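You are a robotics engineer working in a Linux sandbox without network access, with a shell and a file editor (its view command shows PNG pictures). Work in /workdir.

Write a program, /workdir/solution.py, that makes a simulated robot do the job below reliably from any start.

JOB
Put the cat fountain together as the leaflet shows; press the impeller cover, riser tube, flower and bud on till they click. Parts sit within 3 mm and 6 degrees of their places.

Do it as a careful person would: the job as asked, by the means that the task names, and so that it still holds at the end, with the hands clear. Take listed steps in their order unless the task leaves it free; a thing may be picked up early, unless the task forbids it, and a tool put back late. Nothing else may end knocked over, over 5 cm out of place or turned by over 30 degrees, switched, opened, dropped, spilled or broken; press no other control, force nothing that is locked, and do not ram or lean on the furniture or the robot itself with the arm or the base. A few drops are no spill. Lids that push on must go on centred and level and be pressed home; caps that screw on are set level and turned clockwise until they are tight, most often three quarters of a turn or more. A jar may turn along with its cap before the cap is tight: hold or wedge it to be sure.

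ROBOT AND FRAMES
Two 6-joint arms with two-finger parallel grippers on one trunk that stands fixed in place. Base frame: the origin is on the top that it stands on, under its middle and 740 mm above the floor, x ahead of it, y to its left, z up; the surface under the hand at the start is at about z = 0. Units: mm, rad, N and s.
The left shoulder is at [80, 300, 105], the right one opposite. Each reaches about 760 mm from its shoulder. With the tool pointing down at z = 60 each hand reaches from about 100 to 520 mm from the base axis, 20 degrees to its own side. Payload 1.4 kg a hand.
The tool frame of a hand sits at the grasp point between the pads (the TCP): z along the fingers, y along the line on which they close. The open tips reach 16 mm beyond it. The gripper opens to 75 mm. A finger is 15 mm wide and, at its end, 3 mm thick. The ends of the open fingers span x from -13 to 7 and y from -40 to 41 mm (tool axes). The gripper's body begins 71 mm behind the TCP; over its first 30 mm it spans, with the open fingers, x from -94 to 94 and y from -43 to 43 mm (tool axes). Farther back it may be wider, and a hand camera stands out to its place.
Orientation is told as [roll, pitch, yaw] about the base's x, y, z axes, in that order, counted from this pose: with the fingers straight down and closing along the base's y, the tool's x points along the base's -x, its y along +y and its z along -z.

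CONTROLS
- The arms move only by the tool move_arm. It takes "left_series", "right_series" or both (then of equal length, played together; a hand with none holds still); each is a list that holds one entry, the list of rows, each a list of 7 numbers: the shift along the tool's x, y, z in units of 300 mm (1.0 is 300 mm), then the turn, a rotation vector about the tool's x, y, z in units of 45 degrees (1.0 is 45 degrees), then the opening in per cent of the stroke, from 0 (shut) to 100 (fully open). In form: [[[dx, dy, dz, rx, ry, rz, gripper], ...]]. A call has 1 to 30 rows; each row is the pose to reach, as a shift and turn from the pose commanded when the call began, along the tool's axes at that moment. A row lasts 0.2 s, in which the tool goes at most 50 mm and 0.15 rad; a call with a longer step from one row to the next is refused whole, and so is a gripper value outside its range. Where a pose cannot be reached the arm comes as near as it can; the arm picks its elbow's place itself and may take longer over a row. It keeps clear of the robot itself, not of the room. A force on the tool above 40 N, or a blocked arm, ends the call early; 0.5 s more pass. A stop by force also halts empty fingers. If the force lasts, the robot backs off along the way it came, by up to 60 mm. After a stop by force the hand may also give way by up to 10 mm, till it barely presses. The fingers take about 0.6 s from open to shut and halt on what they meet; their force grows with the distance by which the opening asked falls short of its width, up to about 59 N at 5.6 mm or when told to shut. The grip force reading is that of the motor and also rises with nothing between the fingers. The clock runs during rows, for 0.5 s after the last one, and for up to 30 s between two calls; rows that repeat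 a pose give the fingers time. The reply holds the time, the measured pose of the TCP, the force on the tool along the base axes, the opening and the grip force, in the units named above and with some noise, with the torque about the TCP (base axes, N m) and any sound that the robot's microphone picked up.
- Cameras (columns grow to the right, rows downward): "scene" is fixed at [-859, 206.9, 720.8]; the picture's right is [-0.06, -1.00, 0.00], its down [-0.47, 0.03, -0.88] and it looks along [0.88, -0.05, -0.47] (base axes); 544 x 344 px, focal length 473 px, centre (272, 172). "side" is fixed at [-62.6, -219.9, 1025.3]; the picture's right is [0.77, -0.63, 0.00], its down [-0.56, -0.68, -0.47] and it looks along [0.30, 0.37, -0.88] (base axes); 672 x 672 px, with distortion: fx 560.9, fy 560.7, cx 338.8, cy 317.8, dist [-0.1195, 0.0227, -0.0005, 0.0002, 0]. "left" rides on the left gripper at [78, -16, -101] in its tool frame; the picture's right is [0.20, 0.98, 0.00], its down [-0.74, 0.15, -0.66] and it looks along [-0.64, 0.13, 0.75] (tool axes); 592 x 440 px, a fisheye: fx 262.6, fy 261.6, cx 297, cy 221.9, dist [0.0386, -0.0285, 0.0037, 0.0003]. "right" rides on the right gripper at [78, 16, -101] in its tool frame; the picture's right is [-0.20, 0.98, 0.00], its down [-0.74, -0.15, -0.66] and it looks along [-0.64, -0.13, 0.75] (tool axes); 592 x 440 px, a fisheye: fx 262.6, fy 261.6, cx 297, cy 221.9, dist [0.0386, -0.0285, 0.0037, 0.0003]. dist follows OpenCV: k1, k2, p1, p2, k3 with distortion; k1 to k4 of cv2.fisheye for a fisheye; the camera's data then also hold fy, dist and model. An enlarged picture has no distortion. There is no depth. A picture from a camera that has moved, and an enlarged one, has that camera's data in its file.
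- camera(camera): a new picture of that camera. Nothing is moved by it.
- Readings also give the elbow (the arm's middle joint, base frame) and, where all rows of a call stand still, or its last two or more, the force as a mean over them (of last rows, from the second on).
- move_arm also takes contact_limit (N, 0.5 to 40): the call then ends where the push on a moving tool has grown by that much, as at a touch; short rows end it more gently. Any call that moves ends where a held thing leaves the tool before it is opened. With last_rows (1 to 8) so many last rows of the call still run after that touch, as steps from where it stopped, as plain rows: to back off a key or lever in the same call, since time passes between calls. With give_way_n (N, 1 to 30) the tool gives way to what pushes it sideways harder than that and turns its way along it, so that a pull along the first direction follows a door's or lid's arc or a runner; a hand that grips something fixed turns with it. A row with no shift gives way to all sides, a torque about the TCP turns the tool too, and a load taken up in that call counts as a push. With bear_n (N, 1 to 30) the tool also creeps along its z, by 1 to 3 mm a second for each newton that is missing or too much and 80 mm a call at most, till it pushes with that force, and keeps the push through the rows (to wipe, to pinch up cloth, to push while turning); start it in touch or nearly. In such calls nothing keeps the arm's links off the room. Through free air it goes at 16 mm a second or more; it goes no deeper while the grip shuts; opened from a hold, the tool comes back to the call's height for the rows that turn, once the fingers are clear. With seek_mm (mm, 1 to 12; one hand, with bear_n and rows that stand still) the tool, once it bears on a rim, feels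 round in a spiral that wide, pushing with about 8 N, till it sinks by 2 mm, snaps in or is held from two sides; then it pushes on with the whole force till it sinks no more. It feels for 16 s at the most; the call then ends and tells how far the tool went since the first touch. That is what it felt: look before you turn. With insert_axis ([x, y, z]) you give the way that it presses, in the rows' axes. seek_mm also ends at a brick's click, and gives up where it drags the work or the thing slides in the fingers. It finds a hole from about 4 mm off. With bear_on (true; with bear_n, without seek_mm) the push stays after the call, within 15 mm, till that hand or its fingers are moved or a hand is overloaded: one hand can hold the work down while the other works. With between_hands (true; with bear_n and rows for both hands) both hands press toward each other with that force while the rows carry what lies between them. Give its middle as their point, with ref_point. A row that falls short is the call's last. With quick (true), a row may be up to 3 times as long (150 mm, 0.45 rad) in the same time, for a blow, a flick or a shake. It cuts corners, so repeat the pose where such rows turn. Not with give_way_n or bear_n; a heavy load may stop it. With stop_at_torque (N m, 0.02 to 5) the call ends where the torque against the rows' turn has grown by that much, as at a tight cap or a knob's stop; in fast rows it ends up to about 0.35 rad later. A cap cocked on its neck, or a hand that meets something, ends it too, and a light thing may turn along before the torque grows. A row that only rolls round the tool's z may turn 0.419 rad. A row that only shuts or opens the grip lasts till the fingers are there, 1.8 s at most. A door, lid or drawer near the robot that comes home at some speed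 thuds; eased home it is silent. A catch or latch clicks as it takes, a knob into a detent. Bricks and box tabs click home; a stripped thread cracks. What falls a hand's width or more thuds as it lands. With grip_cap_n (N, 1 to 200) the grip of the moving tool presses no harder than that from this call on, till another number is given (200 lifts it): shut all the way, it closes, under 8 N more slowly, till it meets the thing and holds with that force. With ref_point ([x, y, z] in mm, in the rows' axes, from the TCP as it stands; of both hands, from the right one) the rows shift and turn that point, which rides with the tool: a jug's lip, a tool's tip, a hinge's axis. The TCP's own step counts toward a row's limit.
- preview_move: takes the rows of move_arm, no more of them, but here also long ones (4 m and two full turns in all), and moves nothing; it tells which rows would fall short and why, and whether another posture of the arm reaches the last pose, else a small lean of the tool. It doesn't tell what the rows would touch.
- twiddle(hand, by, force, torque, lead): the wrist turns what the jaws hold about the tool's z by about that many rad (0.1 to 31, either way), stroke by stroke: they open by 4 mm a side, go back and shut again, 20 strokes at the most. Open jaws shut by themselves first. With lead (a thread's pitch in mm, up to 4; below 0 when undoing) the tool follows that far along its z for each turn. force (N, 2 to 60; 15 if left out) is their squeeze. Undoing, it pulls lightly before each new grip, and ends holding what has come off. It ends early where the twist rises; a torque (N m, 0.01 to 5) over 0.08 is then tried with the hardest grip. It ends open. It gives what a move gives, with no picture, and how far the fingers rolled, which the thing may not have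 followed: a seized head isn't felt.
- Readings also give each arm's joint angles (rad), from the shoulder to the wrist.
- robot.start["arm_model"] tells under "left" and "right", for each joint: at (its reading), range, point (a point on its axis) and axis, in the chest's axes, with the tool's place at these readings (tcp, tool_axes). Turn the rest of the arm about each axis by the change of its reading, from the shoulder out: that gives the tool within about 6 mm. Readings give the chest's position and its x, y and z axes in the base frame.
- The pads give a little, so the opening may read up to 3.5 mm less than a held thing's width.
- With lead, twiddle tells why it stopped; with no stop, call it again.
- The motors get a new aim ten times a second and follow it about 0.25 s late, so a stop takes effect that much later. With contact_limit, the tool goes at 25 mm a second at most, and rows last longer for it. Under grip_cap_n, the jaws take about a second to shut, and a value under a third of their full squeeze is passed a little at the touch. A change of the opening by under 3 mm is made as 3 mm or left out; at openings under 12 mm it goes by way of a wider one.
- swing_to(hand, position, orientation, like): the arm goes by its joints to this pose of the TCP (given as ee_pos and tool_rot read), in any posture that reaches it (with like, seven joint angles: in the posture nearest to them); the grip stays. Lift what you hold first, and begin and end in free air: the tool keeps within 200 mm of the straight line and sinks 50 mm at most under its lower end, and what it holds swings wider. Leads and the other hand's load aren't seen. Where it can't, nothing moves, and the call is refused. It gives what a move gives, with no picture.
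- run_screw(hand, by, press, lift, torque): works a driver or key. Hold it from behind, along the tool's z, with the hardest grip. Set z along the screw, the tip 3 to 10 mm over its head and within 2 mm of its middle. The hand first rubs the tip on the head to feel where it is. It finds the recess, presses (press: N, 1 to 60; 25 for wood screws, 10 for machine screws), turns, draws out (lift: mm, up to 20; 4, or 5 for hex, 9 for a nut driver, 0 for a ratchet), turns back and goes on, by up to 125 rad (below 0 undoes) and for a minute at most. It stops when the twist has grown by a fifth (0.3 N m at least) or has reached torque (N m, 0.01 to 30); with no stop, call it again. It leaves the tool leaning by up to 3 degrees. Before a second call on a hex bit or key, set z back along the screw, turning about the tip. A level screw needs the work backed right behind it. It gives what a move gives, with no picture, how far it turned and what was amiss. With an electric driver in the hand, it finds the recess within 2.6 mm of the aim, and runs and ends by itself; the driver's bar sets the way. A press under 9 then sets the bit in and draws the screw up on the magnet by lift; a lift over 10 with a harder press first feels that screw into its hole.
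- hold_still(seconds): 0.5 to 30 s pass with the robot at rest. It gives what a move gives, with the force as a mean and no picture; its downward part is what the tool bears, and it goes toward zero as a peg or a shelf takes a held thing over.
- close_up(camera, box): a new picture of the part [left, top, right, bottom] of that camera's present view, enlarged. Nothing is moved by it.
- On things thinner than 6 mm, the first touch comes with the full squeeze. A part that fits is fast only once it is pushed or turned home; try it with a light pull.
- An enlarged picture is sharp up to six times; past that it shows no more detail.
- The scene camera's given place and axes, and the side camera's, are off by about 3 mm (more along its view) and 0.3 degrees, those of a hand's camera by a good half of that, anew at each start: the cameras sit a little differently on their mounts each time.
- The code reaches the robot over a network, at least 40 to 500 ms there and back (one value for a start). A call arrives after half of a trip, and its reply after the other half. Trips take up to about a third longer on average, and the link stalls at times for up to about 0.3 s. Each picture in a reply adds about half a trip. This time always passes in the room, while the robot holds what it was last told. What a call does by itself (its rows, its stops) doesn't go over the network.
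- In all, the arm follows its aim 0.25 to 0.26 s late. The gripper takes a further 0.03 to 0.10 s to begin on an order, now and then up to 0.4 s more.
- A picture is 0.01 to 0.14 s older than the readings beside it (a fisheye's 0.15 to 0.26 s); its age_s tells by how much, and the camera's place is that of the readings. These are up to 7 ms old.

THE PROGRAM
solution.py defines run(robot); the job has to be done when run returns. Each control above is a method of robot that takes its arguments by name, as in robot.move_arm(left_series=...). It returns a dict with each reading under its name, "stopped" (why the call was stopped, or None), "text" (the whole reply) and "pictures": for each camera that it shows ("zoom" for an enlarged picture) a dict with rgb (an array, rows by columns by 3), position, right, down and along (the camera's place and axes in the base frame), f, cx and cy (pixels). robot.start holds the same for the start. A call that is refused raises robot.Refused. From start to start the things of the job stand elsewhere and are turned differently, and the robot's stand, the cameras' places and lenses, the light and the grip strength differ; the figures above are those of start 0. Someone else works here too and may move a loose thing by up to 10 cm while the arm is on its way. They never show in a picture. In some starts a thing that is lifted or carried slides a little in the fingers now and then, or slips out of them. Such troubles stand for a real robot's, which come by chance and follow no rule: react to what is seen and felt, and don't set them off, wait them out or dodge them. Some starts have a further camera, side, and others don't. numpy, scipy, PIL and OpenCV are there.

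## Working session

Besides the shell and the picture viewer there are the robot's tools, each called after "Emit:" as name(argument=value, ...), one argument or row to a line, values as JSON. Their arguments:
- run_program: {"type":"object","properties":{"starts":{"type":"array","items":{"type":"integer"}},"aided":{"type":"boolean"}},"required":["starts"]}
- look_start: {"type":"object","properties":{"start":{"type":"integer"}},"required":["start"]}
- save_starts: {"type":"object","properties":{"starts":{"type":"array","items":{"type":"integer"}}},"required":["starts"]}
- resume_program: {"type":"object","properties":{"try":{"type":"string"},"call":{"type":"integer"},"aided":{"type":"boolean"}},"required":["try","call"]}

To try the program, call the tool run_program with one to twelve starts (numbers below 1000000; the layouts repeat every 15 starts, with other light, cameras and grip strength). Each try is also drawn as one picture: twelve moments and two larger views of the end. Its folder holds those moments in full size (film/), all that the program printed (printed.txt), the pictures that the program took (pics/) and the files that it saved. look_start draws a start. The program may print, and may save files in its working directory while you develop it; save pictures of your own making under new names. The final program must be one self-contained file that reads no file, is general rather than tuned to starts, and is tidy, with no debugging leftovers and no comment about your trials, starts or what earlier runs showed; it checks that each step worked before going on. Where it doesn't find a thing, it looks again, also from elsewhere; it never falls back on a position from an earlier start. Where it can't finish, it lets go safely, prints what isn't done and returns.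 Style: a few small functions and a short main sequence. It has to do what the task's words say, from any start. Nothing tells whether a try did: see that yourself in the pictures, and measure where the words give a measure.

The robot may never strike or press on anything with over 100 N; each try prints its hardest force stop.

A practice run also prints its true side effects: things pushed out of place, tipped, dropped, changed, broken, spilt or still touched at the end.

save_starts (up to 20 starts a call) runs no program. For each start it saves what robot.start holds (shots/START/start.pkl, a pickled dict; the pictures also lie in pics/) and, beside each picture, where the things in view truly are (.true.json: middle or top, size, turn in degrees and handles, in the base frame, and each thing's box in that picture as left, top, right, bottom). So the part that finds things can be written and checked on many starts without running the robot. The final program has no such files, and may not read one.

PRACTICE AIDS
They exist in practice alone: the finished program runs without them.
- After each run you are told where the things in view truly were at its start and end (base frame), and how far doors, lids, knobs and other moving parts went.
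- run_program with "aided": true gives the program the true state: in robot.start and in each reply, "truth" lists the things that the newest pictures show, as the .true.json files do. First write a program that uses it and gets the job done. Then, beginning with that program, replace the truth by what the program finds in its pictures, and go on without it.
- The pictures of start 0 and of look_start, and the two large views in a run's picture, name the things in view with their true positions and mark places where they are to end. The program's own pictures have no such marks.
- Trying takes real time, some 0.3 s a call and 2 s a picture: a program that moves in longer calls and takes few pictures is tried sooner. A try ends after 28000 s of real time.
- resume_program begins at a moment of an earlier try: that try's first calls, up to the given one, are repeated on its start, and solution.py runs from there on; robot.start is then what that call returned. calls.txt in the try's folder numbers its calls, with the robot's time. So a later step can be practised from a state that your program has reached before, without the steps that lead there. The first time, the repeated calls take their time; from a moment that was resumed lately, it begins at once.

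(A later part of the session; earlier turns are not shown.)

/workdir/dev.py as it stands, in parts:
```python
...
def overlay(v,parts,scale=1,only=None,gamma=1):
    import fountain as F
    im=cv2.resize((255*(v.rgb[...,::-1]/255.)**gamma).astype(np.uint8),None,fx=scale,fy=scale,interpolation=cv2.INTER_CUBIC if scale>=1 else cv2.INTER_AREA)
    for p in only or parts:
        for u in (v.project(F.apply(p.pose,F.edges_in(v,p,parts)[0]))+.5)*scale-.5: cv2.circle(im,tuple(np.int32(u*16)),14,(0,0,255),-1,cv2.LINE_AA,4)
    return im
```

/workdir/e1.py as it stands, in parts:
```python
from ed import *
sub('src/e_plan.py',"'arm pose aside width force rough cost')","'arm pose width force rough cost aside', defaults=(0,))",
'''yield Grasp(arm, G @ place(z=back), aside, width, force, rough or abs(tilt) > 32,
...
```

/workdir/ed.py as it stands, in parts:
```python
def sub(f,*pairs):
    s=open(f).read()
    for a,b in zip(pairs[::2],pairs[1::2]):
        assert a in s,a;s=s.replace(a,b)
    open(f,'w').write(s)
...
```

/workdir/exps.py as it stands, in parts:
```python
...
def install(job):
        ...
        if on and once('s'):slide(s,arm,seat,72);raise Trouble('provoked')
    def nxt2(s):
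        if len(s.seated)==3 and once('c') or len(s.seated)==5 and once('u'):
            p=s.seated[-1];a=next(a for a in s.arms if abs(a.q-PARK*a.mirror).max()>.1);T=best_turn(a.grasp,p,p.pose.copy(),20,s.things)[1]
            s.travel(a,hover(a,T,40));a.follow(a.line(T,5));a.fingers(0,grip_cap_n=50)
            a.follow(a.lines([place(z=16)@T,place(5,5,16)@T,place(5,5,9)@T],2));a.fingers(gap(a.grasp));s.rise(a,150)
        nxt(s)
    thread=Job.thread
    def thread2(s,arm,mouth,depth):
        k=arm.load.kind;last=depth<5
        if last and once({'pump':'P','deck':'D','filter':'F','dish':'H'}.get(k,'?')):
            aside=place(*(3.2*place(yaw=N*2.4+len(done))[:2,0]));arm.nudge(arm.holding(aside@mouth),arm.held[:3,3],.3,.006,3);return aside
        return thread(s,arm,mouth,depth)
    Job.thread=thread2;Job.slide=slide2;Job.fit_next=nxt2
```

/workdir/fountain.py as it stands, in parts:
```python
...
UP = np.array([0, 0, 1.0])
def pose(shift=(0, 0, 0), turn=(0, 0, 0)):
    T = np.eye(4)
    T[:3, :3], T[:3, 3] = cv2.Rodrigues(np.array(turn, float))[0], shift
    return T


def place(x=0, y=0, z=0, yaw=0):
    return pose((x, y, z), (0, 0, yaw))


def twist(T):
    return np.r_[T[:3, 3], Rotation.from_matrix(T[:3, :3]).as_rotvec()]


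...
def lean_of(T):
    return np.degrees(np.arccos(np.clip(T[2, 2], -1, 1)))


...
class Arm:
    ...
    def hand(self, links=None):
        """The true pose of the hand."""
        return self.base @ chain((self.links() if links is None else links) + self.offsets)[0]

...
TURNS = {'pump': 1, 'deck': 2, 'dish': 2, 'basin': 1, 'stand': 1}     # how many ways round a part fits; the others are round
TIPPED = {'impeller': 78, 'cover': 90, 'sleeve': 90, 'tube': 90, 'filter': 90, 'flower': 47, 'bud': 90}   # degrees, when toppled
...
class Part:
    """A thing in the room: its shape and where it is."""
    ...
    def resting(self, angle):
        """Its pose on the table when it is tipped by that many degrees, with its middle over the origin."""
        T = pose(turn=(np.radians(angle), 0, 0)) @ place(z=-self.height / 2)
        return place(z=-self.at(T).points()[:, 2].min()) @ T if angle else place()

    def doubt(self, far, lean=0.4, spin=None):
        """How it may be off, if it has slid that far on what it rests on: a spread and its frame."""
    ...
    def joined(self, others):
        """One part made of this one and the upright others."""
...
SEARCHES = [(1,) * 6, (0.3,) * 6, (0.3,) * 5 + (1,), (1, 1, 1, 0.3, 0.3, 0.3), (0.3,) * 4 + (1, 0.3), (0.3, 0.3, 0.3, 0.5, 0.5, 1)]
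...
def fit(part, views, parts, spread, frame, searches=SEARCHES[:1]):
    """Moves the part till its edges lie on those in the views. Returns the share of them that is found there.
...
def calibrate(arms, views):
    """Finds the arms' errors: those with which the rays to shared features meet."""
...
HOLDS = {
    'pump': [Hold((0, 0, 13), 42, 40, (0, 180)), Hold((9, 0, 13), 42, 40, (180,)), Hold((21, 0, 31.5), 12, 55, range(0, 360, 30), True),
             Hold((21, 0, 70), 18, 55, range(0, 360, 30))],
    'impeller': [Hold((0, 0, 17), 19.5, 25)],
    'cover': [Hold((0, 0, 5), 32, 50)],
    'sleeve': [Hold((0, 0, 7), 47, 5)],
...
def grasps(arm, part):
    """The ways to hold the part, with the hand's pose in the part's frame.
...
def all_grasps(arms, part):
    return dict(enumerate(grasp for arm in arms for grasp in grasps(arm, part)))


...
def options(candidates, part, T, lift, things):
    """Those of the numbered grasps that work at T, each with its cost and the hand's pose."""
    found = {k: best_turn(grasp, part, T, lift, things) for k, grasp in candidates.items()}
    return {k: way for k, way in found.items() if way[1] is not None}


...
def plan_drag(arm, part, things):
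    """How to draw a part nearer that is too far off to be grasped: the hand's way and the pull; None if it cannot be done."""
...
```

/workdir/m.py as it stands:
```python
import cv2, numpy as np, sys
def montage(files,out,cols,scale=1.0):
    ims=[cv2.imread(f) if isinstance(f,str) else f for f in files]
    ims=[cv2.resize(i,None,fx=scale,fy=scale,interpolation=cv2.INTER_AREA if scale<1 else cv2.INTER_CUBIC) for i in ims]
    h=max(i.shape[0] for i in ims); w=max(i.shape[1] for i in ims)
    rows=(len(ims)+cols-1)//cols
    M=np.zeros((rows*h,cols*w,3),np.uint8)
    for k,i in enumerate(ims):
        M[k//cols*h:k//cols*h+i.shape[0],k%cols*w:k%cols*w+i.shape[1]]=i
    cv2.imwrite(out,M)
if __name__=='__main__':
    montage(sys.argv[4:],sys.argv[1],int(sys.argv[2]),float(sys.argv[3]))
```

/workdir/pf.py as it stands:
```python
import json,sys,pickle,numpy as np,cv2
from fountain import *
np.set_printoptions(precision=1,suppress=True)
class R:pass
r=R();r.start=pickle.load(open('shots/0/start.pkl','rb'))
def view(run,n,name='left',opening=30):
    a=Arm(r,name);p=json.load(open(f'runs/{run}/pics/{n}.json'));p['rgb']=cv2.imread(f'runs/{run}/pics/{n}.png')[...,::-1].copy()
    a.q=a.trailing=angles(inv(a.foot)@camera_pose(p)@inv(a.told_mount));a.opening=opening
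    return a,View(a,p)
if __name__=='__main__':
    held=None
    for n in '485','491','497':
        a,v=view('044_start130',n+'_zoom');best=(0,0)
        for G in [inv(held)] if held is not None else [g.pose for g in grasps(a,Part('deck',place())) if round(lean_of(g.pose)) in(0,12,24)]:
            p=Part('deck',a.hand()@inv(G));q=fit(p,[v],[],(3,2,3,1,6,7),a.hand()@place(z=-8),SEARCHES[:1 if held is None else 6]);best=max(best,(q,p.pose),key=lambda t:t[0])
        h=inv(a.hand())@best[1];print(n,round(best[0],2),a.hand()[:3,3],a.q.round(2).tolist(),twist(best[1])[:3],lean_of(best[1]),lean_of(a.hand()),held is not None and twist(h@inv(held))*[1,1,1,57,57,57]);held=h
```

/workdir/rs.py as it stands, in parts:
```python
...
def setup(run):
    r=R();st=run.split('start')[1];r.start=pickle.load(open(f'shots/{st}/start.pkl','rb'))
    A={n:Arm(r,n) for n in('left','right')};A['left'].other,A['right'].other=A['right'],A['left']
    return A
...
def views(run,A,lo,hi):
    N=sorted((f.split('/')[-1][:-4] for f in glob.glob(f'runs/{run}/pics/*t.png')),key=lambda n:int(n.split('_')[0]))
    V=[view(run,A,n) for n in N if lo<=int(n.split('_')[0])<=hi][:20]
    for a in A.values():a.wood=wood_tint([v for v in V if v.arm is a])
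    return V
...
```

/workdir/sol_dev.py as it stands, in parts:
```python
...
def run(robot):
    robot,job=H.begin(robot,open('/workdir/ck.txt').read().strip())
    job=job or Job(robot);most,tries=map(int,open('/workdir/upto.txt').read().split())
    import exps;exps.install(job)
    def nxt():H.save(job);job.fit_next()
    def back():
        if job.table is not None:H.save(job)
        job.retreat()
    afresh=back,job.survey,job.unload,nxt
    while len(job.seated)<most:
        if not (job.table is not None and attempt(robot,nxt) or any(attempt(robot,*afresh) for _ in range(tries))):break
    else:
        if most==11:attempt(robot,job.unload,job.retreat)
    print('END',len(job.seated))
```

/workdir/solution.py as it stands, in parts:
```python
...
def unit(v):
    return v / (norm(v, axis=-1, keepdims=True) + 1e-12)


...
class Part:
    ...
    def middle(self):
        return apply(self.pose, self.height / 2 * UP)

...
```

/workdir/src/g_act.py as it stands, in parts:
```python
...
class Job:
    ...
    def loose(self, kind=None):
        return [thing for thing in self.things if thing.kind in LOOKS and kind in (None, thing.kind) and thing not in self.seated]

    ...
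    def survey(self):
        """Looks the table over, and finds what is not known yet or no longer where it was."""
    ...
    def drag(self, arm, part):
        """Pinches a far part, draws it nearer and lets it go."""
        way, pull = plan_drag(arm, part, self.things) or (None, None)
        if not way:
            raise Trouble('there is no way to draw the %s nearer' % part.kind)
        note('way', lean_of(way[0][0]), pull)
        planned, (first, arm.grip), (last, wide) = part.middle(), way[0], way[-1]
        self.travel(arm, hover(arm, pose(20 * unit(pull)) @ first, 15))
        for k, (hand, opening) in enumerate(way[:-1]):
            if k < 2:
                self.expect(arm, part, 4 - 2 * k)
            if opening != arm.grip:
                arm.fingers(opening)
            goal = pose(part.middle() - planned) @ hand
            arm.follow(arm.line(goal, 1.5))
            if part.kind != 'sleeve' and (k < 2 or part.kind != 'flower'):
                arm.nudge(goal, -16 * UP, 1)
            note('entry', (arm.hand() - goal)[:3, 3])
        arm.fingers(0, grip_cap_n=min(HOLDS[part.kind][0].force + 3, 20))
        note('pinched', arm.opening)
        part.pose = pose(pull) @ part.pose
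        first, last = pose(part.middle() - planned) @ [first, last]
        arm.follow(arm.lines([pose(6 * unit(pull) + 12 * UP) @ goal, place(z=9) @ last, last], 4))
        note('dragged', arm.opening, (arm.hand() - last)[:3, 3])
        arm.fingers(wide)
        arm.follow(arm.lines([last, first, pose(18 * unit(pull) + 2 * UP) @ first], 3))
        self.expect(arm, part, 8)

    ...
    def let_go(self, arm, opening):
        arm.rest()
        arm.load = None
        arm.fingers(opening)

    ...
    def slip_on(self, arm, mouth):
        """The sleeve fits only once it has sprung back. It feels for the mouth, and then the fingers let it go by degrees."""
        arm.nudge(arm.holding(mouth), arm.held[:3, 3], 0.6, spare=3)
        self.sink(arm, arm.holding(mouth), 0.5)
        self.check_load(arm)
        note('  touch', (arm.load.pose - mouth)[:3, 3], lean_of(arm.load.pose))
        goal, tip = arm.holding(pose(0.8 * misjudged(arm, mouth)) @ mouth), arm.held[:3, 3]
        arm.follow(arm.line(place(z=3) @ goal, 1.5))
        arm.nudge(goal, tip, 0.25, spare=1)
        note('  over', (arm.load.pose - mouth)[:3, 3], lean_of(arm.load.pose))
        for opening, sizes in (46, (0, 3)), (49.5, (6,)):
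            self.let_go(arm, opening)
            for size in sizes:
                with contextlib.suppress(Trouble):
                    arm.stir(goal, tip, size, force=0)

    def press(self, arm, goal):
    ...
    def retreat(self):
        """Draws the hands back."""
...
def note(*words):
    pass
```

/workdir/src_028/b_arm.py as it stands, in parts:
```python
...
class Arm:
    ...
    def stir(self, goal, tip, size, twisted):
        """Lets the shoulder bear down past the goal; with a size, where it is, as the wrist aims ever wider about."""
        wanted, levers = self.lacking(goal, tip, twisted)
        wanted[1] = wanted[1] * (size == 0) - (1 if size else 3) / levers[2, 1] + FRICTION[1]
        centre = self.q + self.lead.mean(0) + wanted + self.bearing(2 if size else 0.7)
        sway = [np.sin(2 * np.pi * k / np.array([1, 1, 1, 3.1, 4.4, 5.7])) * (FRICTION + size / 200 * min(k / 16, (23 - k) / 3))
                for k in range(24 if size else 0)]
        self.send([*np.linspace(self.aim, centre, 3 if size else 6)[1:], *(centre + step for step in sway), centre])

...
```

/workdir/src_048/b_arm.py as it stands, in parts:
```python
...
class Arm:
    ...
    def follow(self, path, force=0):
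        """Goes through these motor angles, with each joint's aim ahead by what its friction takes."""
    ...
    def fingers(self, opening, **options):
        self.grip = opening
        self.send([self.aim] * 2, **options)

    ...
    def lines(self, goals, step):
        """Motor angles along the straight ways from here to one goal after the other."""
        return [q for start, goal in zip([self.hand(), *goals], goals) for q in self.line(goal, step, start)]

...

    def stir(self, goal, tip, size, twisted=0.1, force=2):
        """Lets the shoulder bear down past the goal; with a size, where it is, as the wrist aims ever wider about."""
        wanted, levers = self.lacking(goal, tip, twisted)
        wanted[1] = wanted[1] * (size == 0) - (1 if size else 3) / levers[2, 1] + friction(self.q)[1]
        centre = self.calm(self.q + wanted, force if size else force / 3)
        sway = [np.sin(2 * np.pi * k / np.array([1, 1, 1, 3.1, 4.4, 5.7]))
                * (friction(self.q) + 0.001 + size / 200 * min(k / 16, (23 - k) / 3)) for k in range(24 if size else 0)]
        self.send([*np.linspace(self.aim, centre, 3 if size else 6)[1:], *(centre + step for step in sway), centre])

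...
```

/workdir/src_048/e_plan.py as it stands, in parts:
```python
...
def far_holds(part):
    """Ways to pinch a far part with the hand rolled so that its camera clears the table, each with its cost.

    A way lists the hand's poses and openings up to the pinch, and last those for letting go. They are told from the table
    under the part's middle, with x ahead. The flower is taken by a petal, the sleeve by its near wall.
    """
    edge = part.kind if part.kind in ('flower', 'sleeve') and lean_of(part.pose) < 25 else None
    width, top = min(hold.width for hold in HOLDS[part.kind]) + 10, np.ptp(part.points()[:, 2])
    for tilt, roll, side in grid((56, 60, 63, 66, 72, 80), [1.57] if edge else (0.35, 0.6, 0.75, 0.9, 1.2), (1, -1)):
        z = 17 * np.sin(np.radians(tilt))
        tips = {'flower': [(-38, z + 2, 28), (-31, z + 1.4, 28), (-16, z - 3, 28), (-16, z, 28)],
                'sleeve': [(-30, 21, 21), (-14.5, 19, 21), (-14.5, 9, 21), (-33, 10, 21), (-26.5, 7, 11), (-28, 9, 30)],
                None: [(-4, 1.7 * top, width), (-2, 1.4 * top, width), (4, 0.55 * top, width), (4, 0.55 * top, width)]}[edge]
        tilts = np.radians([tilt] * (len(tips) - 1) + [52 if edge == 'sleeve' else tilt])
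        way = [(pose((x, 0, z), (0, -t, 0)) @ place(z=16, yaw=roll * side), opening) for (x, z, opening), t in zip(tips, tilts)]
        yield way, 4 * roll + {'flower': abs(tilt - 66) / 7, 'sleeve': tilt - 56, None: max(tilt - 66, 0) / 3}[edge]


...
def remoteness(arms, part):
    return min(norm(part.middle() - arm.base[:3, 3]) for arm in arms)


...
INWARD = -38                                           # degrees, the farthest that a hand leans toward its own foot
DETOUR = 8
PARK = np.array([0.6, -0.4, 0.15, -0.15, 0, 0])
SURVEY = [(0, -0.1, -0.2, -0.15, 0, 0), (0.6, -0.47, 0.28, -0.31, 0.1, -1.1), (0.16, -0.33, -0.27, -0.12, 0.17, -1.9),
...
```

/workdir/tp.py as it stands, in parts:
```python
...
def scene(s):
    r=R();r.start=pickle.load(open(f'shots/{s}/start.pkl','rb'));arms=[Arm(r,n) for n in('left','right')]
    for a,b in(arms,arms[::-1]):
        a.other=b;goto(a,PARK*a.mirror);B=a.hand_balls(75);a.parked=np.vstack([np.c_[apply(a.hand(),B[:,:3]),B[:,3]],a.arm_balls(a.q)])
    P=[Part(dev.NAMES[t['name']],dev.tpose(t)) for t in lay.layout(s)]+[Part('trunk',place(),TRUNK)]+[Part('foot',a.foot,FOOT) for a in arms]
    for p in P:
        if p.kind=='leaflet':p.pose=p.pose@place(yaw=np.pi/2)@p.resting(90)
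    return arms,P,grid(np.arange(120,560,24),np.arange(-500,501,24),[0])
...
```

View /workdir/v/a.png

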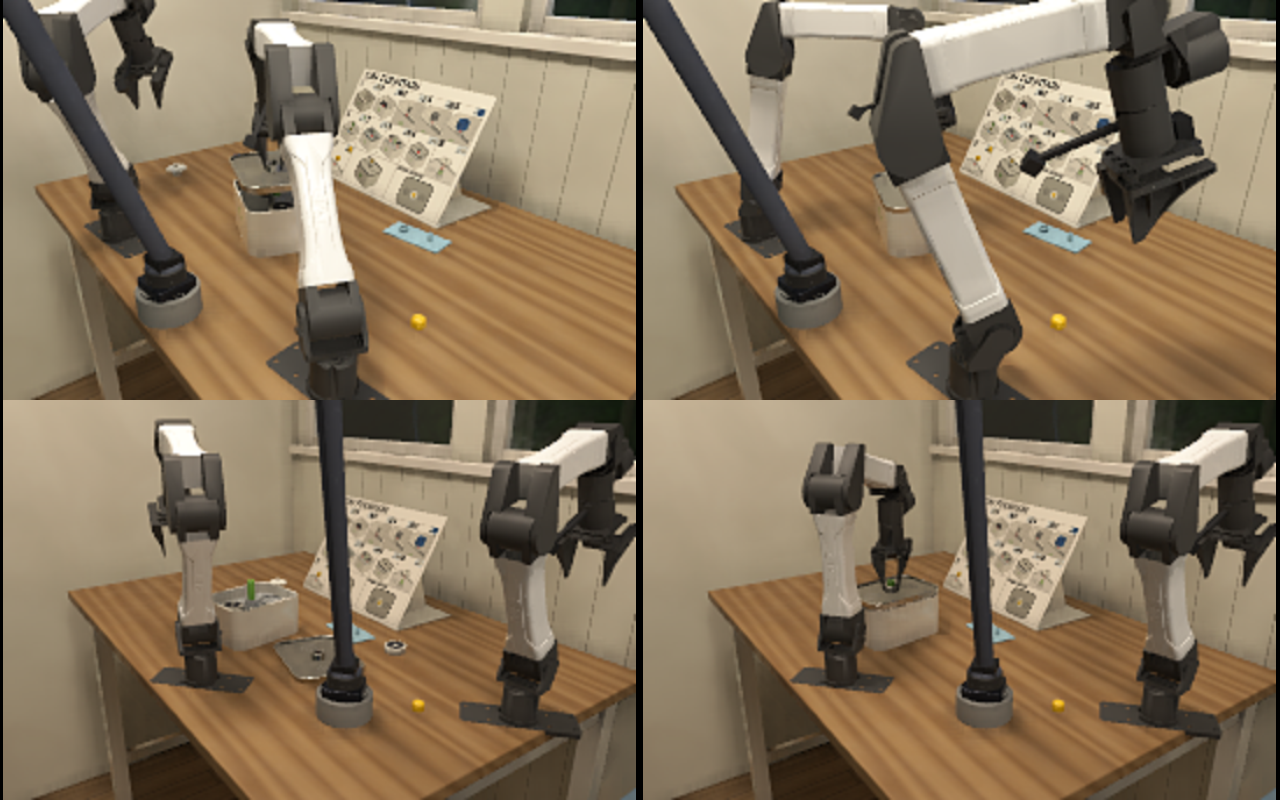

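```bash
cd /workdir; cat > t51.py <<'EOF'
from tp import *
np.set_printoptions(precision=1,suppress=True)
arms,P,table=scene(13);a=arms[1];P=[p for p in P if p.kind in('trunk','foot')]
for k in sys.argv[1:] or HOLDS:
  for ang in sorted({0,TIPPED.get(k,0)}):
    out=[]
    for r in 640,660,680,700,720,740,760,780:
        s=''
        for yaw in ((0,.8,1.57) if ang or k in TURNS else (0,)):
            f=Part(k,place());f.pose=place(60+r,-300,6*(k=='tube' and not ang),yaw)@f.resting(ang);E=all_grasps([a],f);o=options(E,f,f.pose,30,P+[f])
            w=plan_drag(a,f,P+[f]);s+=('B' if w else 'g') if o else 'd' if w else '-'
        out.append('%d:%s'%(r,s))
    print(k,ang,*out,flush=True)
EOF
OMP_NUM_THREADS=1 timeout 560 python t51.py
```

```text
pump 0 640:BBB 660:BBB 680:BdB 700:ddd 720:ddd 740:ddd 760:ddd 780:ddd
impeller 0 640:B 660:B 680:B 700:d 720:d 740:d 760:d 780:-
impeller 78 640:ddd 660:ddd 680:ddd 700:ddd 720:ddd 740:ddd 760:--- 780:---
cover 0 640:B 660:B 680:d 700:d 720:d 740:- 760:- 780:-
cover 90 640:dBB 660:ddd 680:ddd 700:ddd 720:ddd 740:ddd 760:ddd 780:---
sleeve 0 640:B 660:B 680:B 700:d 720:d 740:d 760:d 780:-
sleeve 90 640:dBB 660:dBd 680:dBd 700:ddd 720:ddd 740:ddd 760:ddd 780:---
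tube 0 640:B 660:B 680:B 700:d 720:d 740:d 760:d 780:-
tube 90 640:ddB 660:ddd 680:ddd 700:ddd 720:ddd 740:ddd 760:--- 780:---
deck 0 640:BBB 660:BBB 680:BBB 700:ddd 720:ddd 740:--- 760:--- 780:---
filter 0 640:g 660:g 680:g 700:- 720:- 740:- 760:- 780:-
filter 90 640:dBd 660:dBd 680:dBd 700:ddd 720:ddd 740:ddd 760:ddd 780:---
dish 0 640:BBB 660:BBB 680:BBB 700:ddd 720:ddd 740:ddd 760:--- 780:---
flower 0 640:B 660:B 680:B 700:d 720:d 740:d 760:d 780:d
flower 47 640:ddd 660:ddd 680:ddd 700:ddd 720:ddd 740:ddd 760:ddd 780:ddd
bud 0 640:B 660:B 680:d 700:d 720:d 740:- 760:- 780:-
bud 90 640:ddB 660:ddd 680:ddd 700:ddd 720:ddd 740:ddd 760:--- 780:---
```

```bash
cd /workdir; ls runs/050_start178/pics | grep png | sort -n | tr '\n' ' ' | sed 's/\.png//g; s/_left/L/g; s/_right/R/g; s/_zoom/z/g' | cut -c1-1500; echo; ls runs/050_start179/pics | grep png | sort -n | tr '\n' ' ' | sed 's/\.png//g; s/_left/L/g; s/_right/R/g; s/_zoom/z/g' | cut -c1-1100
```

```text
000L 000R 000_scene 000_side 009L 012L 014L 017L 019L 022L 024L 027L 029L 032L 036R 038R 041R 043R 046R 048R 051R 053R 056R 058R 073L 076z 078z 087L 089z 107L 109z 112z 122L 124z 125z 129z 130z 140z 153z 165L 167z 173L 175L 177L 180L 182L 184L 186L 189L 191L 193L 196R 198R 201R 203R 205R 207R 210R 212R 214R 216R 228L 230z 232z 241L 243z 244z 245z 248z 249z 262z 276L 278z 280z 292L 294z 295z 296z 299z 300z 309z 310z 324z 341L 343z 345z 355L 357z 358z 359z 362z 363z 368z 387z 414L 416z 418z 429L 431z 432z 433z 436z 437z 449z 502L 504z 507z 515L 517z 518z 519z 523z 532z 539z 549z 566R 568z 570z 576R 578z 602L 604z 606z 619L 621z 622z 623z 626z 627z 638z 704R 706z 708z 720L 722L 724L 726L 728L 730L 732L 734L 736L 738L 742R 744R 746R 748R 750R 752R 754R 756R 758R 760R 769L 771L 773L 775L 777L 779L 781L 783L 785L 787L 790R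 792R 794R 797R 799R 801R 803R 805R 807R 809R 817L 819L 821L 824L 826L 828L 830L 832L 834L 836L 839R 841R 843R 845R 847R 849R 851R 854R 856R 858R 866L 868L 870L 872L 874L 876L 878L 880L 883L 885L 888R 890R 892R 894R 896R 898R 900R 902R 904R 906R 915L 917L 919L 921L 923L 925L 927L 929L 931L 933L 936R 938R 940R 942R 944R 946R 948R 951R 953R 955R 963L 965L 967L 969L 971L 973L 975L 977L 979L 981L 984R 987R 989R 991R 993R 995R 997R 999R 1001R 1003R 1011L 1013L 1015L 1017L 1019L 1022L 1024L 1026L 1028L 1030L 1033R 1035R 1037R 1039R 1041R 1043R 1045R 1047R 1049R 1051R 1059L 1062L 1064L 1066L 1068L 1070L 1072L 1074L 1076L 1078L 1081R 1083R 1085R 1087R 1089R 1091R 1093R 10

000L 000R 000_scene 000_side 009L 012L 014L 017L 019L 022L 024L 027L 029L 032L 036R 038R 041R 043R 046R 048R 051R 053R 056R 058R 063L 065z 072z 085z 109L 111z 113z 120L 122z 155L 157z 159z 166L 168z 169z 173z 174z 185z 249R 252z 254z 260R 263z 274L 276z 279z 290L 292z 293z 294z 297z 298z 315z 320L 322z 324z 334L 336z 337z 338z 341z 342z 351z 352z 362z 413L 415z 417z 430L 432z 442L 444z 446z 452L 454z 455z 456z 459z 460z 467z 481z 483z 487z 493R 495R 498R 500R 502R 504R 506R 508R 510R 512R 517L 519z 528L 530z 532z 543L 545z 546z 547z 548z 553R 555R 558R 560R 562R 564R 566R 568R 570R 572R 576L 578z 589L 591z 593z 601L 603z 618L 620z 622z 628L 631z 632z 635z 636z 647z 666L 668z 670z 679L 681z 682z 683z 686z 687z 693z 706z 710L 712z 714z 720L 722z 723z 724z 727z 728z 743z 747L 749z 751z 757L 759z 760z 761z 765z 772z 780z 792z 840L 842z 844z 851L 853z 854z 855z 859z 860z 872z 921R 923z 925z 933R 935z 945L 947z 949z 957L 959z 960z 961z 965z 966z 974z 977L 979z 981z 989L 991z 992z 993z 997z 1003z 1014z 1017L 1019z 1021z 1039L 1041z 1050L 1052z 1054z 1071L 1073z 1074z 1075z 1079z 1100z 1119L
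```

```bash
cd /workdir; P=runs/050_start178/pics; Q=runs/050_start179/pics; python m.py v/a.png 4 0.6 $P/706_zoom.png $P/708_zoom.png $Q/459_zoom.png $Q/467_zoom.png $Q/481_zoom.png $Q/483_zoom.png $Q/487_zoom.png $Q/547_zoom.png; grep -n "" runs/050_start178/calls.txt | sed -n '670,700p' | cut -c1-110 | head -30
```

```text
670:670 824.3 s move_arm
671:671 825.1 s swing_to
672:672 827.6 s move_arm
673:673 827.6 s camera
674:674 830.3 s move_arm
675:675 830.3 s camera
676:676 833.6 s move_arm
677:677 833.6 s camera
678:678 836.9 s move_arm
679:679 836.9 s camera
680:680 841.4 s move_arm
681:681 841.4 s camera
682:682 845.7 s move_arm
683:683 845.7 s camera
684:684 849.6 s move_arm
685:685 849.6 s camera
686:686 853.1 s move_arm
687:687 853.1 s camera
688:688 856.0 s move_arm
689:689 856.0 s camera
690:690 858.7 s move_arm
691:691 858.7 s camera
692:692 862.2 s move_arm
693:693 864.6 s move_arm
694:694 864.6 s camera
695:695 867.4 s move_arm
696:696 867.4 s camera
697:697 870.7 s move_arm
698:698 870.7 s camera
699:699 874.0 s move_arm
```

View /workdir/v/a.png

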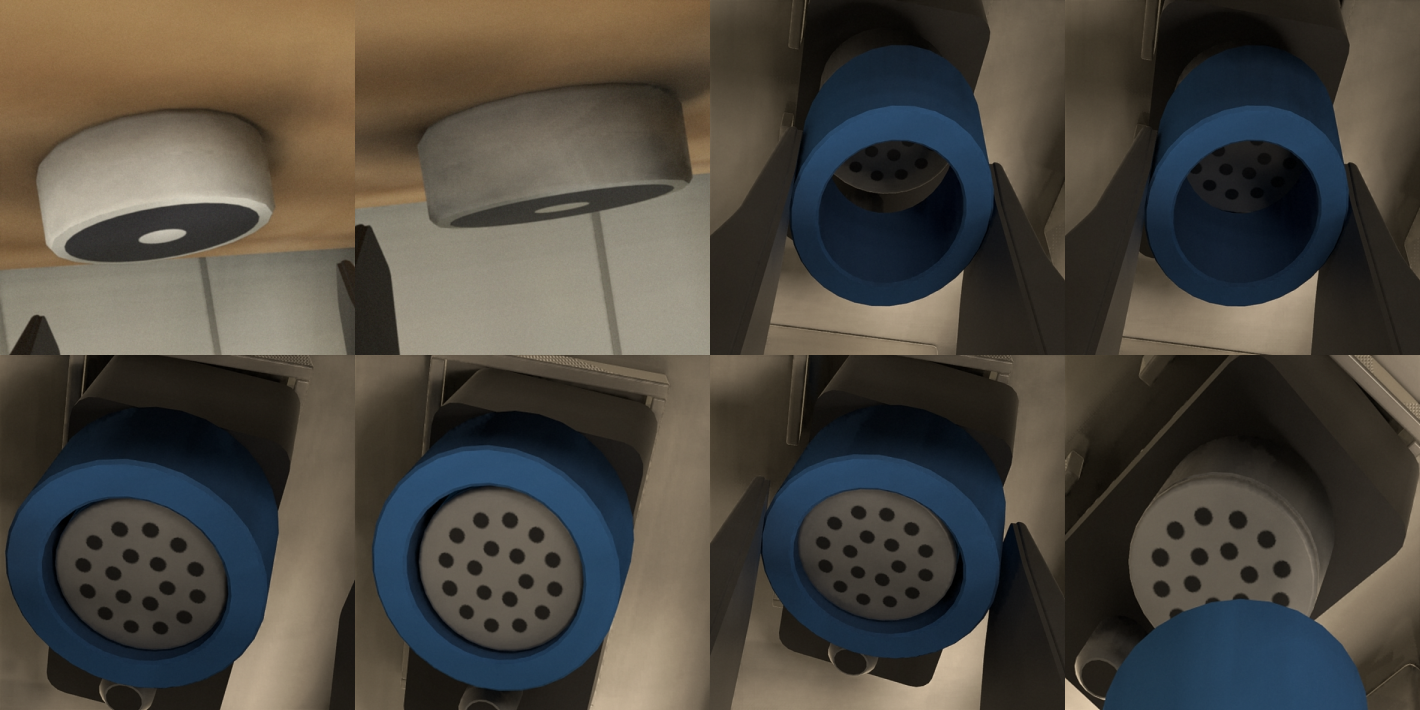

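```bash
cd /workdir; cat > t52.py <<'EOF'
from pf import *
import dev
run='050_start179'
a,v=view(run,'467_zoom',opening=41)
best=(0,0)
for g in grasps(a,Part('sleeve',place())):
    if lean_of(a.hand()@inv(g.pose))<8:
        p=Part('sleeve',a.hand()@inv(g.pose));q=fit(p,[v],[],(3,2,3,1,6,7),a.hand()@place(z=-8),SEARCHES);best=max(best,(q,p.pose),key=lambda t:t[0])
print(best[0],twist(best[1]),lean_of(a.hand()))
ims=[]
for n,o in('481',65),('483',65),('487',43):
    a,v=view(run,n+'_zoom',opening=o);T=place(*best[1][:2,3],best[1][2,3]-20.8)
    for k in range(3):
        p=Part('sleeve',T);c=Part('cover',T);q=fit(p,[v],[c],*p.doubt(2,1.5),SEARCHES);print(n,round(q,2),twist(inv(T)@p.pose)*[1,1,1,57,57,57],a.hand()[:3,3]);T=p.pose
    ims.append(cv2.resize(dev.overlay(v,[p,c],only=[p],gamma=.7),(440,440)))
cv2.imwrite('v/a.png',np.hstack(ims))
EOF
OMP_NUM_THREADS=1 python t52.py; grep -h -B1 " off " runs/04[12389]*/out.txt runs/038*/out.txt | grep "fit " | awk '{a[$3]=a[$3]" "$4} END{for(k in a)print k,a[k]}' | while read k r; do echo $k $(echo $r | tr ' ' '\n' | sort -n | head -9); done
```

```text
0.34409213823667534 [400.38 201.05  58.33  -0.01  -0.07   0.83] 2.187047371033656
481 0.42 [5.44 0.43 1.67 2.94 2.37 0.04] [397.57 201.31  76.47]
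481 0.64 [-2.53  0.69  3.2   3.43  2.91 -0.01] [397.57 201.31  76.47]
481 0.9 [-0.36  0.29  0.23  2.15  1.13 -0.02] [397.57 201.31  76.47]
483 0.43 [6.61 1.11 0.66 0.95 1.22 0.02] [396.48 202.17 137.39]
483 0.47 [-0.21  0.75 -0.05  2.05  0.79 -0.  ] [396.48 202.17 137.39]
483 0.5 [-0.65  0.26  1.01  1.04  0.87 -0.01] [396.48 202.17 137.39]
487 0.45 [2.31 2.2  1.06 0.46 1.43 0.01] [397.42 200.04  71.78]
487 0.47 [ 0.11  0.41 -0.3   0.54  0.11 -0.01] [397.42 200.04  71.78]
487 0.47 [ 0.01  0.2  -0.18  0.28  0.09 -0.01] [397.42 200.04  71.78]
flower 0.6 0.61 0.61 0.63 0.63 0.63 0.65 0.65 0.65
dish 0.63 0.66 0.66 0.67 0.67 0.67 0.67 0.7 0.71
bud 0.61 0.62 0.65 0.66 0.66 0.67 0.67 0.68 0.68
pump 0.43 0.65 0.66 0.67 0.67 0.68 0.69 0.69 0.7
deck 0.65 0.68 0.69 0.71 0.72 0.72 0.72 0.72 0.72
tube 0.65 0.68 0.68 0.68 0.7 0.7 0.71 0.72 0.73
filter 0.42 0.44 0.61 0.65 0.67 0.68 0.68 0.7 0.72
cover 0.71 0.72 0.73 0.73 0.73 0.73 0.74 0.74 0.74
impeller 0.73 0.74 0.74 0.76 0.78 0.8 0.8 0.8 0.8
sleeve 0.31 0.41 0.84 0.85 0.85 0.86 0.87 0.87 0.88
```

View /workdir/v/a.png

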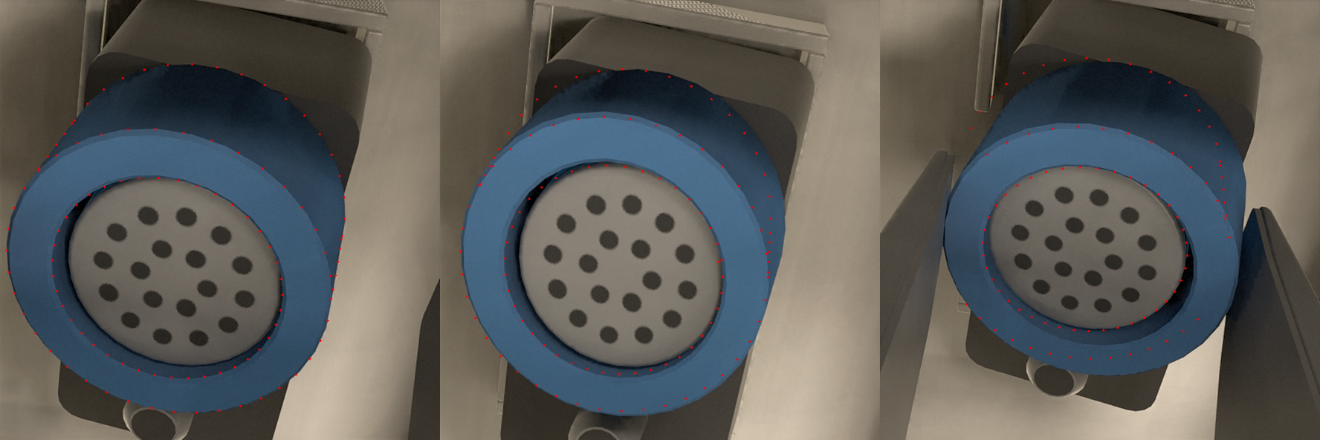

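Emit:
save_starts(
  starts=[178,179],
)

```text
shots/178: start.pkl, pics/000_scene.true.json, pics/000_right.true.json, pics/000_left.true.json, pics/000_side.true.json
shots/179: start.pkl, pics/000_scene.true.json, pics/000_right.true.json, pics/000_left.true.json, pics/000_side.true.json
```

```bash
cd /workdir; cat > t53.py <<'EOF'
from rs import *
run='050_start179';A=setup(run);V=views(run,A,1,59);print(calibrate(list(A.values()),V));a=A['left']
B=Part('basin',place(423,232,0,np.radians(47)));D=[1,1,1,57,57,57]
pu=Part('pump',B.pose@place(-21,0,8));co=Part('cover',pu.pose@place(-15,0,30));sl=Part('sleeve',co.pose);ims=[]
for n,o,w in('362',50,0),('455',41,0),('456',41,0),('460',41,0),('467',41,0),('481',65,1),('483',65,1),('487',43,1),('546',41,0):
    v=view(run,A,n+'_zoom','left',o);W=pu.joined([co]+[sl]*w);oth=[B]
    if o==41:oth+=[Part('sleeve',place(*(a.hand()@place(z=-8))[:3,3]-16*UP))]
    q=fit(W,[v],oth,(3,3,3,5,3,3),W.pose,SEARCHES*2);print(n,round(q,2),twist(inv(pu.pose)@W.pose)*D,'hand',twist(inv(co.pose)@a.hand())*D)
    if n in('456','481','483'):ims.append(cv2.resize(dev.overlay(v,[W]+oth,only=[W,B],gamma=.7),(440,440)))
cv2.imwrite('v/a.png',np.hstack(ims))
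run='050_start178';A=setup(run);V=views(run,A,1,59);print(calibrate(list(A.values()),V));a=A['right'];f=Part('filter',place(648,14))
for n in '706','708':
    v=view(run,A,n+'_zoom','right',67);q=fit(f,[v],[],*f.doubt(4),SEARCHES);print(q,f.pose[:3,3],a.hand()[:3,3],lean_of(a.hand()),(inv(a.hand())@f.pose)[:3,3],a.q.round(2).tolist())
EOF
OMP_NUM_THREADS=1 python t53.py; sed -n '655,672p' runs/050_start178/calls.txt | tr '\n' ' '
```

```text
2795
362 0.66 [-3.6  1.   2.1  0.2  0.6  0.1] hand [-3.2  0.4 22.3 -0.2  0.9  0.7]
455 0.75 [-2.1  1.2  1.8 -0.2  0.2  0.4] hand [-3.6  3.  85.9  0.4  0.6 -0.4]
456 0.6 [-2.5  1.2  2.3  0.   0.6  0.4] hand [-3.6  3.  85.9  0.4  0.6 -0.4]
460 0.59 [-3.2  1.6  1.4  0.6  0.6  0.5] hand [-3.   0.7 51.2  0.3  0.5 -0.7]
467 0.52 [-4.1  0.8  1.1  0.   0.8 -0.1] hand [-3.6  0.9 43.3  0.1  0.2 -0.9]
481 0.53 [-1.4  2.5  4.8  9.8  1.5 -1.4] hand [-2.5 -0.7 37.6  1.   1.3 -1.5]
483 0.58 [-1.6  3.7  5.2 10.1  1.4 -0.5] hand [-2.1 -0.5 98.6  1.4  1.6 -1.4]
487 0.35 [ 3.1  2.8  1.   6.1 -1.6 -0.2] hand [-3.5 -1.4 33.   1.1  1.6 -1.6]
546 0.75 [-1.9  5.7  6.2 12.9 -0.1 -2.5] hand [ -5.3  -3.3  87.3   2.8 -11.3  28.8]
3275
0.6410101604877266 [645.8   6.1   3.4] [643.    7.4  46.2] 49.205375345733096 [-31.2  -2.5 -29.3] [0.47, 1.25, -1.2, -0.86, 0.05, 0.04]
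0.6367971198214089 [650.9   9.8   0.2] [636.4   1.3  29.1] 51.25908392339634 [-12.1   0.3 -31.2] [0.46, 1.07, -0.75, -1.16, 0.06, 0.05]
655 791.6 s move_arm 656 798.3 s move_arm 657 799.1 s move_arm 658 799.1 s camera 659 802.8 s move_arm 660 802.9 s close_up 661 805.3 s move_arm 662 805.3 s close_up 663 806.9 s move_arm 664 807.9 s move_arm 665 808.9 s move_arm 666 812.3 s move_arm 667 813.0 s swing_to 668 814.2 s move_arm 669 820.9 s move_arm 670 824.3 s move_arm 671 825.1 s swing_to 672 827.6 s move_arm 
```

View /workdir/v/a.png

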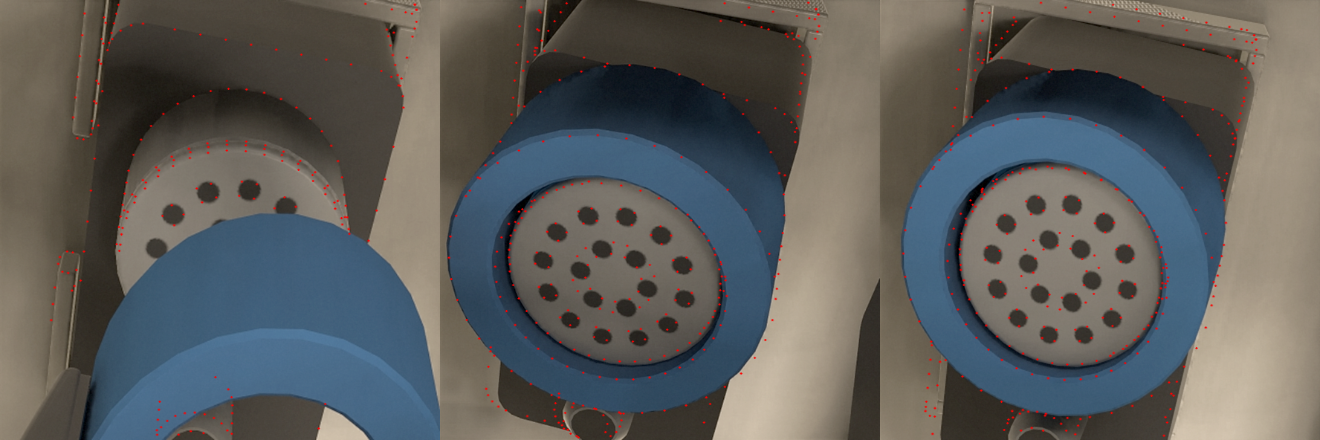

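```bash
cd /workdir; cat s5.py; for p in 043 047 048 049; do OMP_NUM_THREADS=1 python s5.py $p; done | cut -c1-210
```

```text
import sys,dev,glob,re,pickle,numpy as np,fountain as F
for d in sorted(sum([glob.glob('runs/%s_*'%p) for p in sys.argv[1:]],[])):
    run=d[5:]
    try:T=open(d+'/out.txt').read()
    except:continue
    ns=[(int(m.group(1)),m.group(2)) for m in re.finditer(r'(?m)^(\d+)   over (\[.*?\])',T)]
    if not ns:continue
    L=dev.load(run)
    if L[0][2]['time_s']>0:continue
    for n,ov in ns:
        s=''
        for k in range(n,n+6):
            nm,kw,r=L[k]
            if nm!='move_arm' or isinstance(r,str):continue
            h='left' if 'left_series' in kw else 'right'
            t=[t for t in r.get('truth') or [] if dev.NAMES[t['name']]=='sleeve']
            yaw=r[h+'_tool_rot'][2];R=F.place(yaw=-yaw)[:3,:3];p=R@r[h+'_ee_pos']
            if k==n:
                p0=p;c=[t for t in r['truth'] if dev.NAMES[t['name']]=='cover']
                s+=' off%s'%(R@np.subtract(t[0]['centre'],c[0]['centre']))[:2].round(0).astype(int) if c and t else ''
            s+=' |%.0f %s'%(r[h+'_opening'],'%d/%d'%(t[0]['centre'][2],t[0]['tilt']) if t else '')
            if k==n+2:s+=' d%s'%(p-p0).round(1)
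        print(run[:3]+run[9:],s.replace('  ',' '))
043104  off[0 0] |33 72/1 |33 72/1 |46 50/0 d[-0.1 1.2 -0.2] |46 50/0 |46 50/0 |46 50/0
043106  off[-2 -1] |35 72/0 |35 72/0 |46 50/0 d[ 0.2 -0.2 0.1] |46 50/0 |46 50/0 |46 50/0
043107  off[-1 0] |37 72/1 |37 72/1 |46 63/42 d[-0.7 0.3 0. ] |46 63/42 |46 63/41 |46 63/41
043107  off[0 0] |37 72/1 |37 72/1 |46 50/0 d[-0.1 -0.2 0. ] |46 50/0 |46 50/0 |46 50/0
043109  off[0 0] |34 72/0 |34 72/0 |46 50/0 d[-0. -0.1 0. ] |46 50/0 |46 50/0 |46 50/0
043112  off[-1 0] |36 73/0 |36 73/0 |45 50/0 d[ 0.5 -0.3 0.1] |45 50/0 |45 50/0 |45 50/0
043115  off[0 0] |37 72/1 |37 72/1 |46 50/0 d[-0.2 0.5 0.1] |46 50/0 |46 50/0 |46 50/0
043117  off[0 0] |34 73/0 |34 73/0 |46 50/0 d[0.2 0.5 0.1] |46 50/0 |46 50/0 |46 50/0
043133  off[0 0] |38 73/0 |38 73/0 |46 50/0 d[-0.7 -0.1 0. ] |46 50/0 |46 50/0 |46 50/0
043144  off[0 0] |37 72/1 |37 72/1 |46 50/0 d[ 0.2 -0.3 0.1] |46 50/0 |46 50/0 |46 50/0
043159  off[-1 -1] |36 73/1 |36 73/1 |46 50/0 d[ 0.1 -0. -0.1] |46 50/0 |46 50/0 |46 50/0
047100  off[ 1 -1] |37 72/1 |37 72/1 |46 50/0 d[0.1 0.1 0. ] |46 50/0 |46 50/0 |46 50/0
047101  off[0 1] |36 79/1 |36 79/1 |46 58/0 d[ 0.4 -0.4 0. ] |46 58/0 |46 58/0 |46 58/0
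047103  off[0 0] |34 72/1 |34 72/1 |46 50/0 d[0. 0. 0.1] |46 50/0 |46 50/0 |46 50/0
047105  off[0 1] |36 72/1 |36 72/1 |46 50/0 d[-0.5 -0.2 0. ] |46 50/0 |46 50/0 |46 50/0
047107  off[0 0] |37 72/1 |37 72/1 |46 50/0 d[ 0.6 -0.4 0. ] |46 50/0 |46 50/0 |46 50/0
047108  off[0 1] |34 72/1 |34 72/1 |46 50/0 d[-0.1 0.1 0. ] |46 50/0 |46 50/0 |46 50/0
047109  off[1 0] |37 73/0 |37 73/0 |46 50/0 d[ 0.6 -0.1 0.1] |46 50/0 |46 50/0 |46 50/0
047111  off[0 0] |37 71/0 |37 71/0 |46 50/0 d[-0.1 -0.1 -0.1] |46 50/0 |46 50/0 |46 50/0
047117  off[0 0] |34 71/0 |34 71/0 |46 50/0 d[ 0.1 -0.1 0. ] |46 50/0 |46 50/0 |46 50/0
047122  off[1 0] |37 79/0 |37 79/0 |46 58/0 d[ 0.5 -0.4 0. ] |46 58/0 |46 58/0 |46 58/0
047125  off[0 0] |38 72/1 |38 72/1 |46 50/0 d[ 0.1 0.8 -0.1] |46 50/0 |46 50/0 |46 50/0
047130  off[ 1 -1] |37 72/1 |37 72/1 |46 50/0 d[-0.3 0.2 0.2] |46 50/0 |46 50/0 |46 50/0
048100  off[0 0] |37 71/0 |37 71/0 |46 50/0 d[-0.1 0.8 0. ] |46 50/0 |46 50/0 |46 50/0
048101  off[1 0] |37 72/0 |37 72/0 |46 50/0 d[-0.  0.1 0. ] |46 50/0 |46 50/0 |46 50/0
048105  off[1 0] |36 72/0 |36 72/0 |46 50/0 d[ 0.3 -0.2 0.1] |46 50/0 |46 50/0 |46 50/0
048107  off[0 0] |36 71/0 |36 71/0 |46 50/0 d[ 0. -0.1 0. ] |46 50/0 |46 50/0 |46 50/0
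048121  off[-1 1] |34 71/1 |34 71/1 |46 65/21 d[-0.4 0.1 -0.1] |46 64/21 |46 64/21 |46 64/21
048121  off[0 1] |37 71/1 |37 71/1 |46 50/0 d[0.6 0.5 0. ] |46 50/0 |46 50/0 |46 50/0
048122  off[1 0] |36 72/0 |36 72/0 |46 50/0 d[0. 0. 0.] |46 50/0 |46 50/0 |46 50/0
048127  off[ 0 -1] |37 72/0 |37 72/0 |46 50/0 d[0. 0. 0.] |46 50/0 |46 50/0 |46 50/0
048130  off[0 0] |37 72/1 |37 72/1 |46 50/0 d[-0.6 -0.1 -0.1] |46 50/0 |46 50/0 |46 50/0
049160  off[0 0] |36 71/1 |36 71/1 |46 50/0 d[-0.6 0.6 0.2] |46 50/0 |46 50/0 |46 50/0
049161  off[1 0] |37 72/0 |37 72/0 |46 50/0 d[ 0.4 -0.2 -0.3] |46 50/0 |46 50/0 |46 50/0
049162  off[0 1] |36 72/0 |36 72/0 |47 50/0 d[0.6 0.4 0.2] |47 50/0 |47 50/0 |47 50/0
049163  off[0 0] |34 71/1 |34 71/1 |46 50/0 d[-0.5 0.3 0. ] |46 50/0 |46 50/0 |46 50/0
049166  off[1 1] |39 71/0 |39 71/0 |46 50/0 d[-0.1 0.1 0.1] |46 50/0 |46 50/0 |46 50/0
049167  off[0 0] |37 72/0 |37 72/0 |46 50/0 d[ 0.7 -0.2 0. ] |46 50/0 |46 50/0 |46 50/0
```

```bash
cd /workdir; cat > /tmp/e3.py <<'EOF'
from ed import *
g='src/g_act.py'
sub(g,'''It feels for the mouth, and then the fingers let it go by degrees."""''','''It feels for the mouth, and then drops between the barely opened fingers."""''',
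'''        for opening, sizes in (46, (0, 3)), (49.5, (6,)):
            self.let_go(arm, opening)
            for size in sizes:
                with contextlib.suppress(Trouble):
                    arm.stir(goal, tip, size, force=0)
''','''        self.let_go(arm, 46)
        arm.stir(goal, tip, 0)
''',
'''        """Pinches a far part, draws it nearer and lets it go."""''','''        """Pinches a far part, or hooks it with shut fingers, draws it nearer and lets it go."""''',
'''        first, last = pose(part.middle() - planned) @ [first, last]
        arm.follow(arm.lines([pose(6 * unit(pull) + 12 * UP) @ goal, place(z=9) @ last, last], 4))
''','''        (first, last), lift = pose(part.middle() - planned) @ [first, last], (wide > 0) * UP
        arm.follow(arm.lines([pose(6 * unit(pull) + 12 * lift) @ goal, pose(9 * lift) @ last, last], 4))
''')
sub('src/b_arm.py','twisted=0.1, force=2):','twisted=0.1):','force if size else force / 3','2 if size else 0.7')
e='src/e_plan.py'
sub(e,"('flower', 'sleeve') and","('flower', 'sleeve', 'filter') and",
'''The flower is taken by a petal, the sleeve by its near wall.''','''The flower is taken by a petal, the sleeve by its near wall; a filter is hooked.''',
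'''                None: [(-4,''','''                'filter': [(FX[0] - 10, 34, 0), (FX[0] - 4, 26, 0), (*FX, 0), (*FX, 0)],
                None: [(-4,''',
"'sleeve': tilt - 56, None: max(tilt - 66, 0) / 3}[edge]","None: max(tilt - 66, 0) / 3}.get(edge, tilt - 56) + 5 * abs(tilt - FT[0])",
"DETOUR = 8","DETOUR = 8\nFX, FT = [34, 7], [56]")
sub('exps.py',"    def nxt2(s):\n","""    def nxt2(s):
        if X.startswith('far'):
            f=max(s.loose('filter'),key=lambda t:remoteness(s.arms,t));a=s.arms[1];pd=F.plan_drag
            for x,z,t in eval(X[3:]):
                F.FX[:]=x,z;F.FT[:]=[t];H.note('EXP',x,z,t)
                def pd2(*w):
                    r=pd(*w);return r and (r[0],30*unit(r[1]))
                F.plan_drag=pd2
                try:s.drag(a,f)
                except Trouble as e:H.note('TROUBLE',e);s.retreat();s.survey();f=max(s.loose('filter'),key=lambda t:t.pose[1,3])
            s.seated=[0]*12;return
""")
sub('sol_dev.py',"if most==11:","if most==len(job.seated)==11:")
EOF
PYTHONPATH=. python /tmp/e3.py; ./build.sh; OMP_NUM_THREADS=1 python t51.py filter; for r in runs/0[34]*; do [ -f $r/out.txt ] && ./lg.sh $(basename $r) | grep -E -A6 "== filter \w+ (4[69]|5)" | grep -E "==| at |gripped|Setb|TROU" | cut -d' ' -f2- | tr '\n' ' ' | sed "s/^/${r#runs/} /; s/$/\n/"; done | cut -c1-200; echo "{13:'far[(34,7,56),(0,11,66),(34,7,66)]',28:'far[(34,7,66),(-12,9,72),(28,8,72)]',43:'far[(28,8,72),(10,6,66),(34,7,60)]'}" > exp.txt; cp sol_dev.py solution.py
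```

```text
filter 0 640:B 660:B 680:B 700:d 720:d 740:d 760:- 780:-
filter 90 640:dBd 660:dBd 680:dBd 700:ddd 720:ddd 740:ddd 760:ddd 780:---
030_start67 == filter right 46.0 [504 -396.] at [-1 -.4 -.5] gripped 46.4 
034_start73 == filter left 50.0 [384 372.] stopped in row 30 (left hand): the arm was blocked (upper arm on something outside); the commanded pose is now the measured one == filter left 50.0 [384 372.
034_start82 == filter right 46.0 [480 -348.] at [-.6 -.3 -.7] gripped 46.3 
042_start103 == filter right 52.0 [336 -60.] at [.3 -.3 .7] gripped 47.8 
042_start118 == filter right 52.0 [336 -60.] at [-.8 -.4 -.7] gripped 47.5 
043_start112 == filter right 46.0 [480 -348.] at [.1 -0 -.2] gripped 46.4 
043_start133 == filter right 52.0 [336 -60.] at [.7 .5 .7] gripped 47.6 
048_start127 == filter right 46.0 [480 -348.] at [-.3 -.2 .5] gripped 46.4 
049_start163 == filter right 51.0 [336 -60.] at [-.3 -.1 -.2] gripped 47.9 
```

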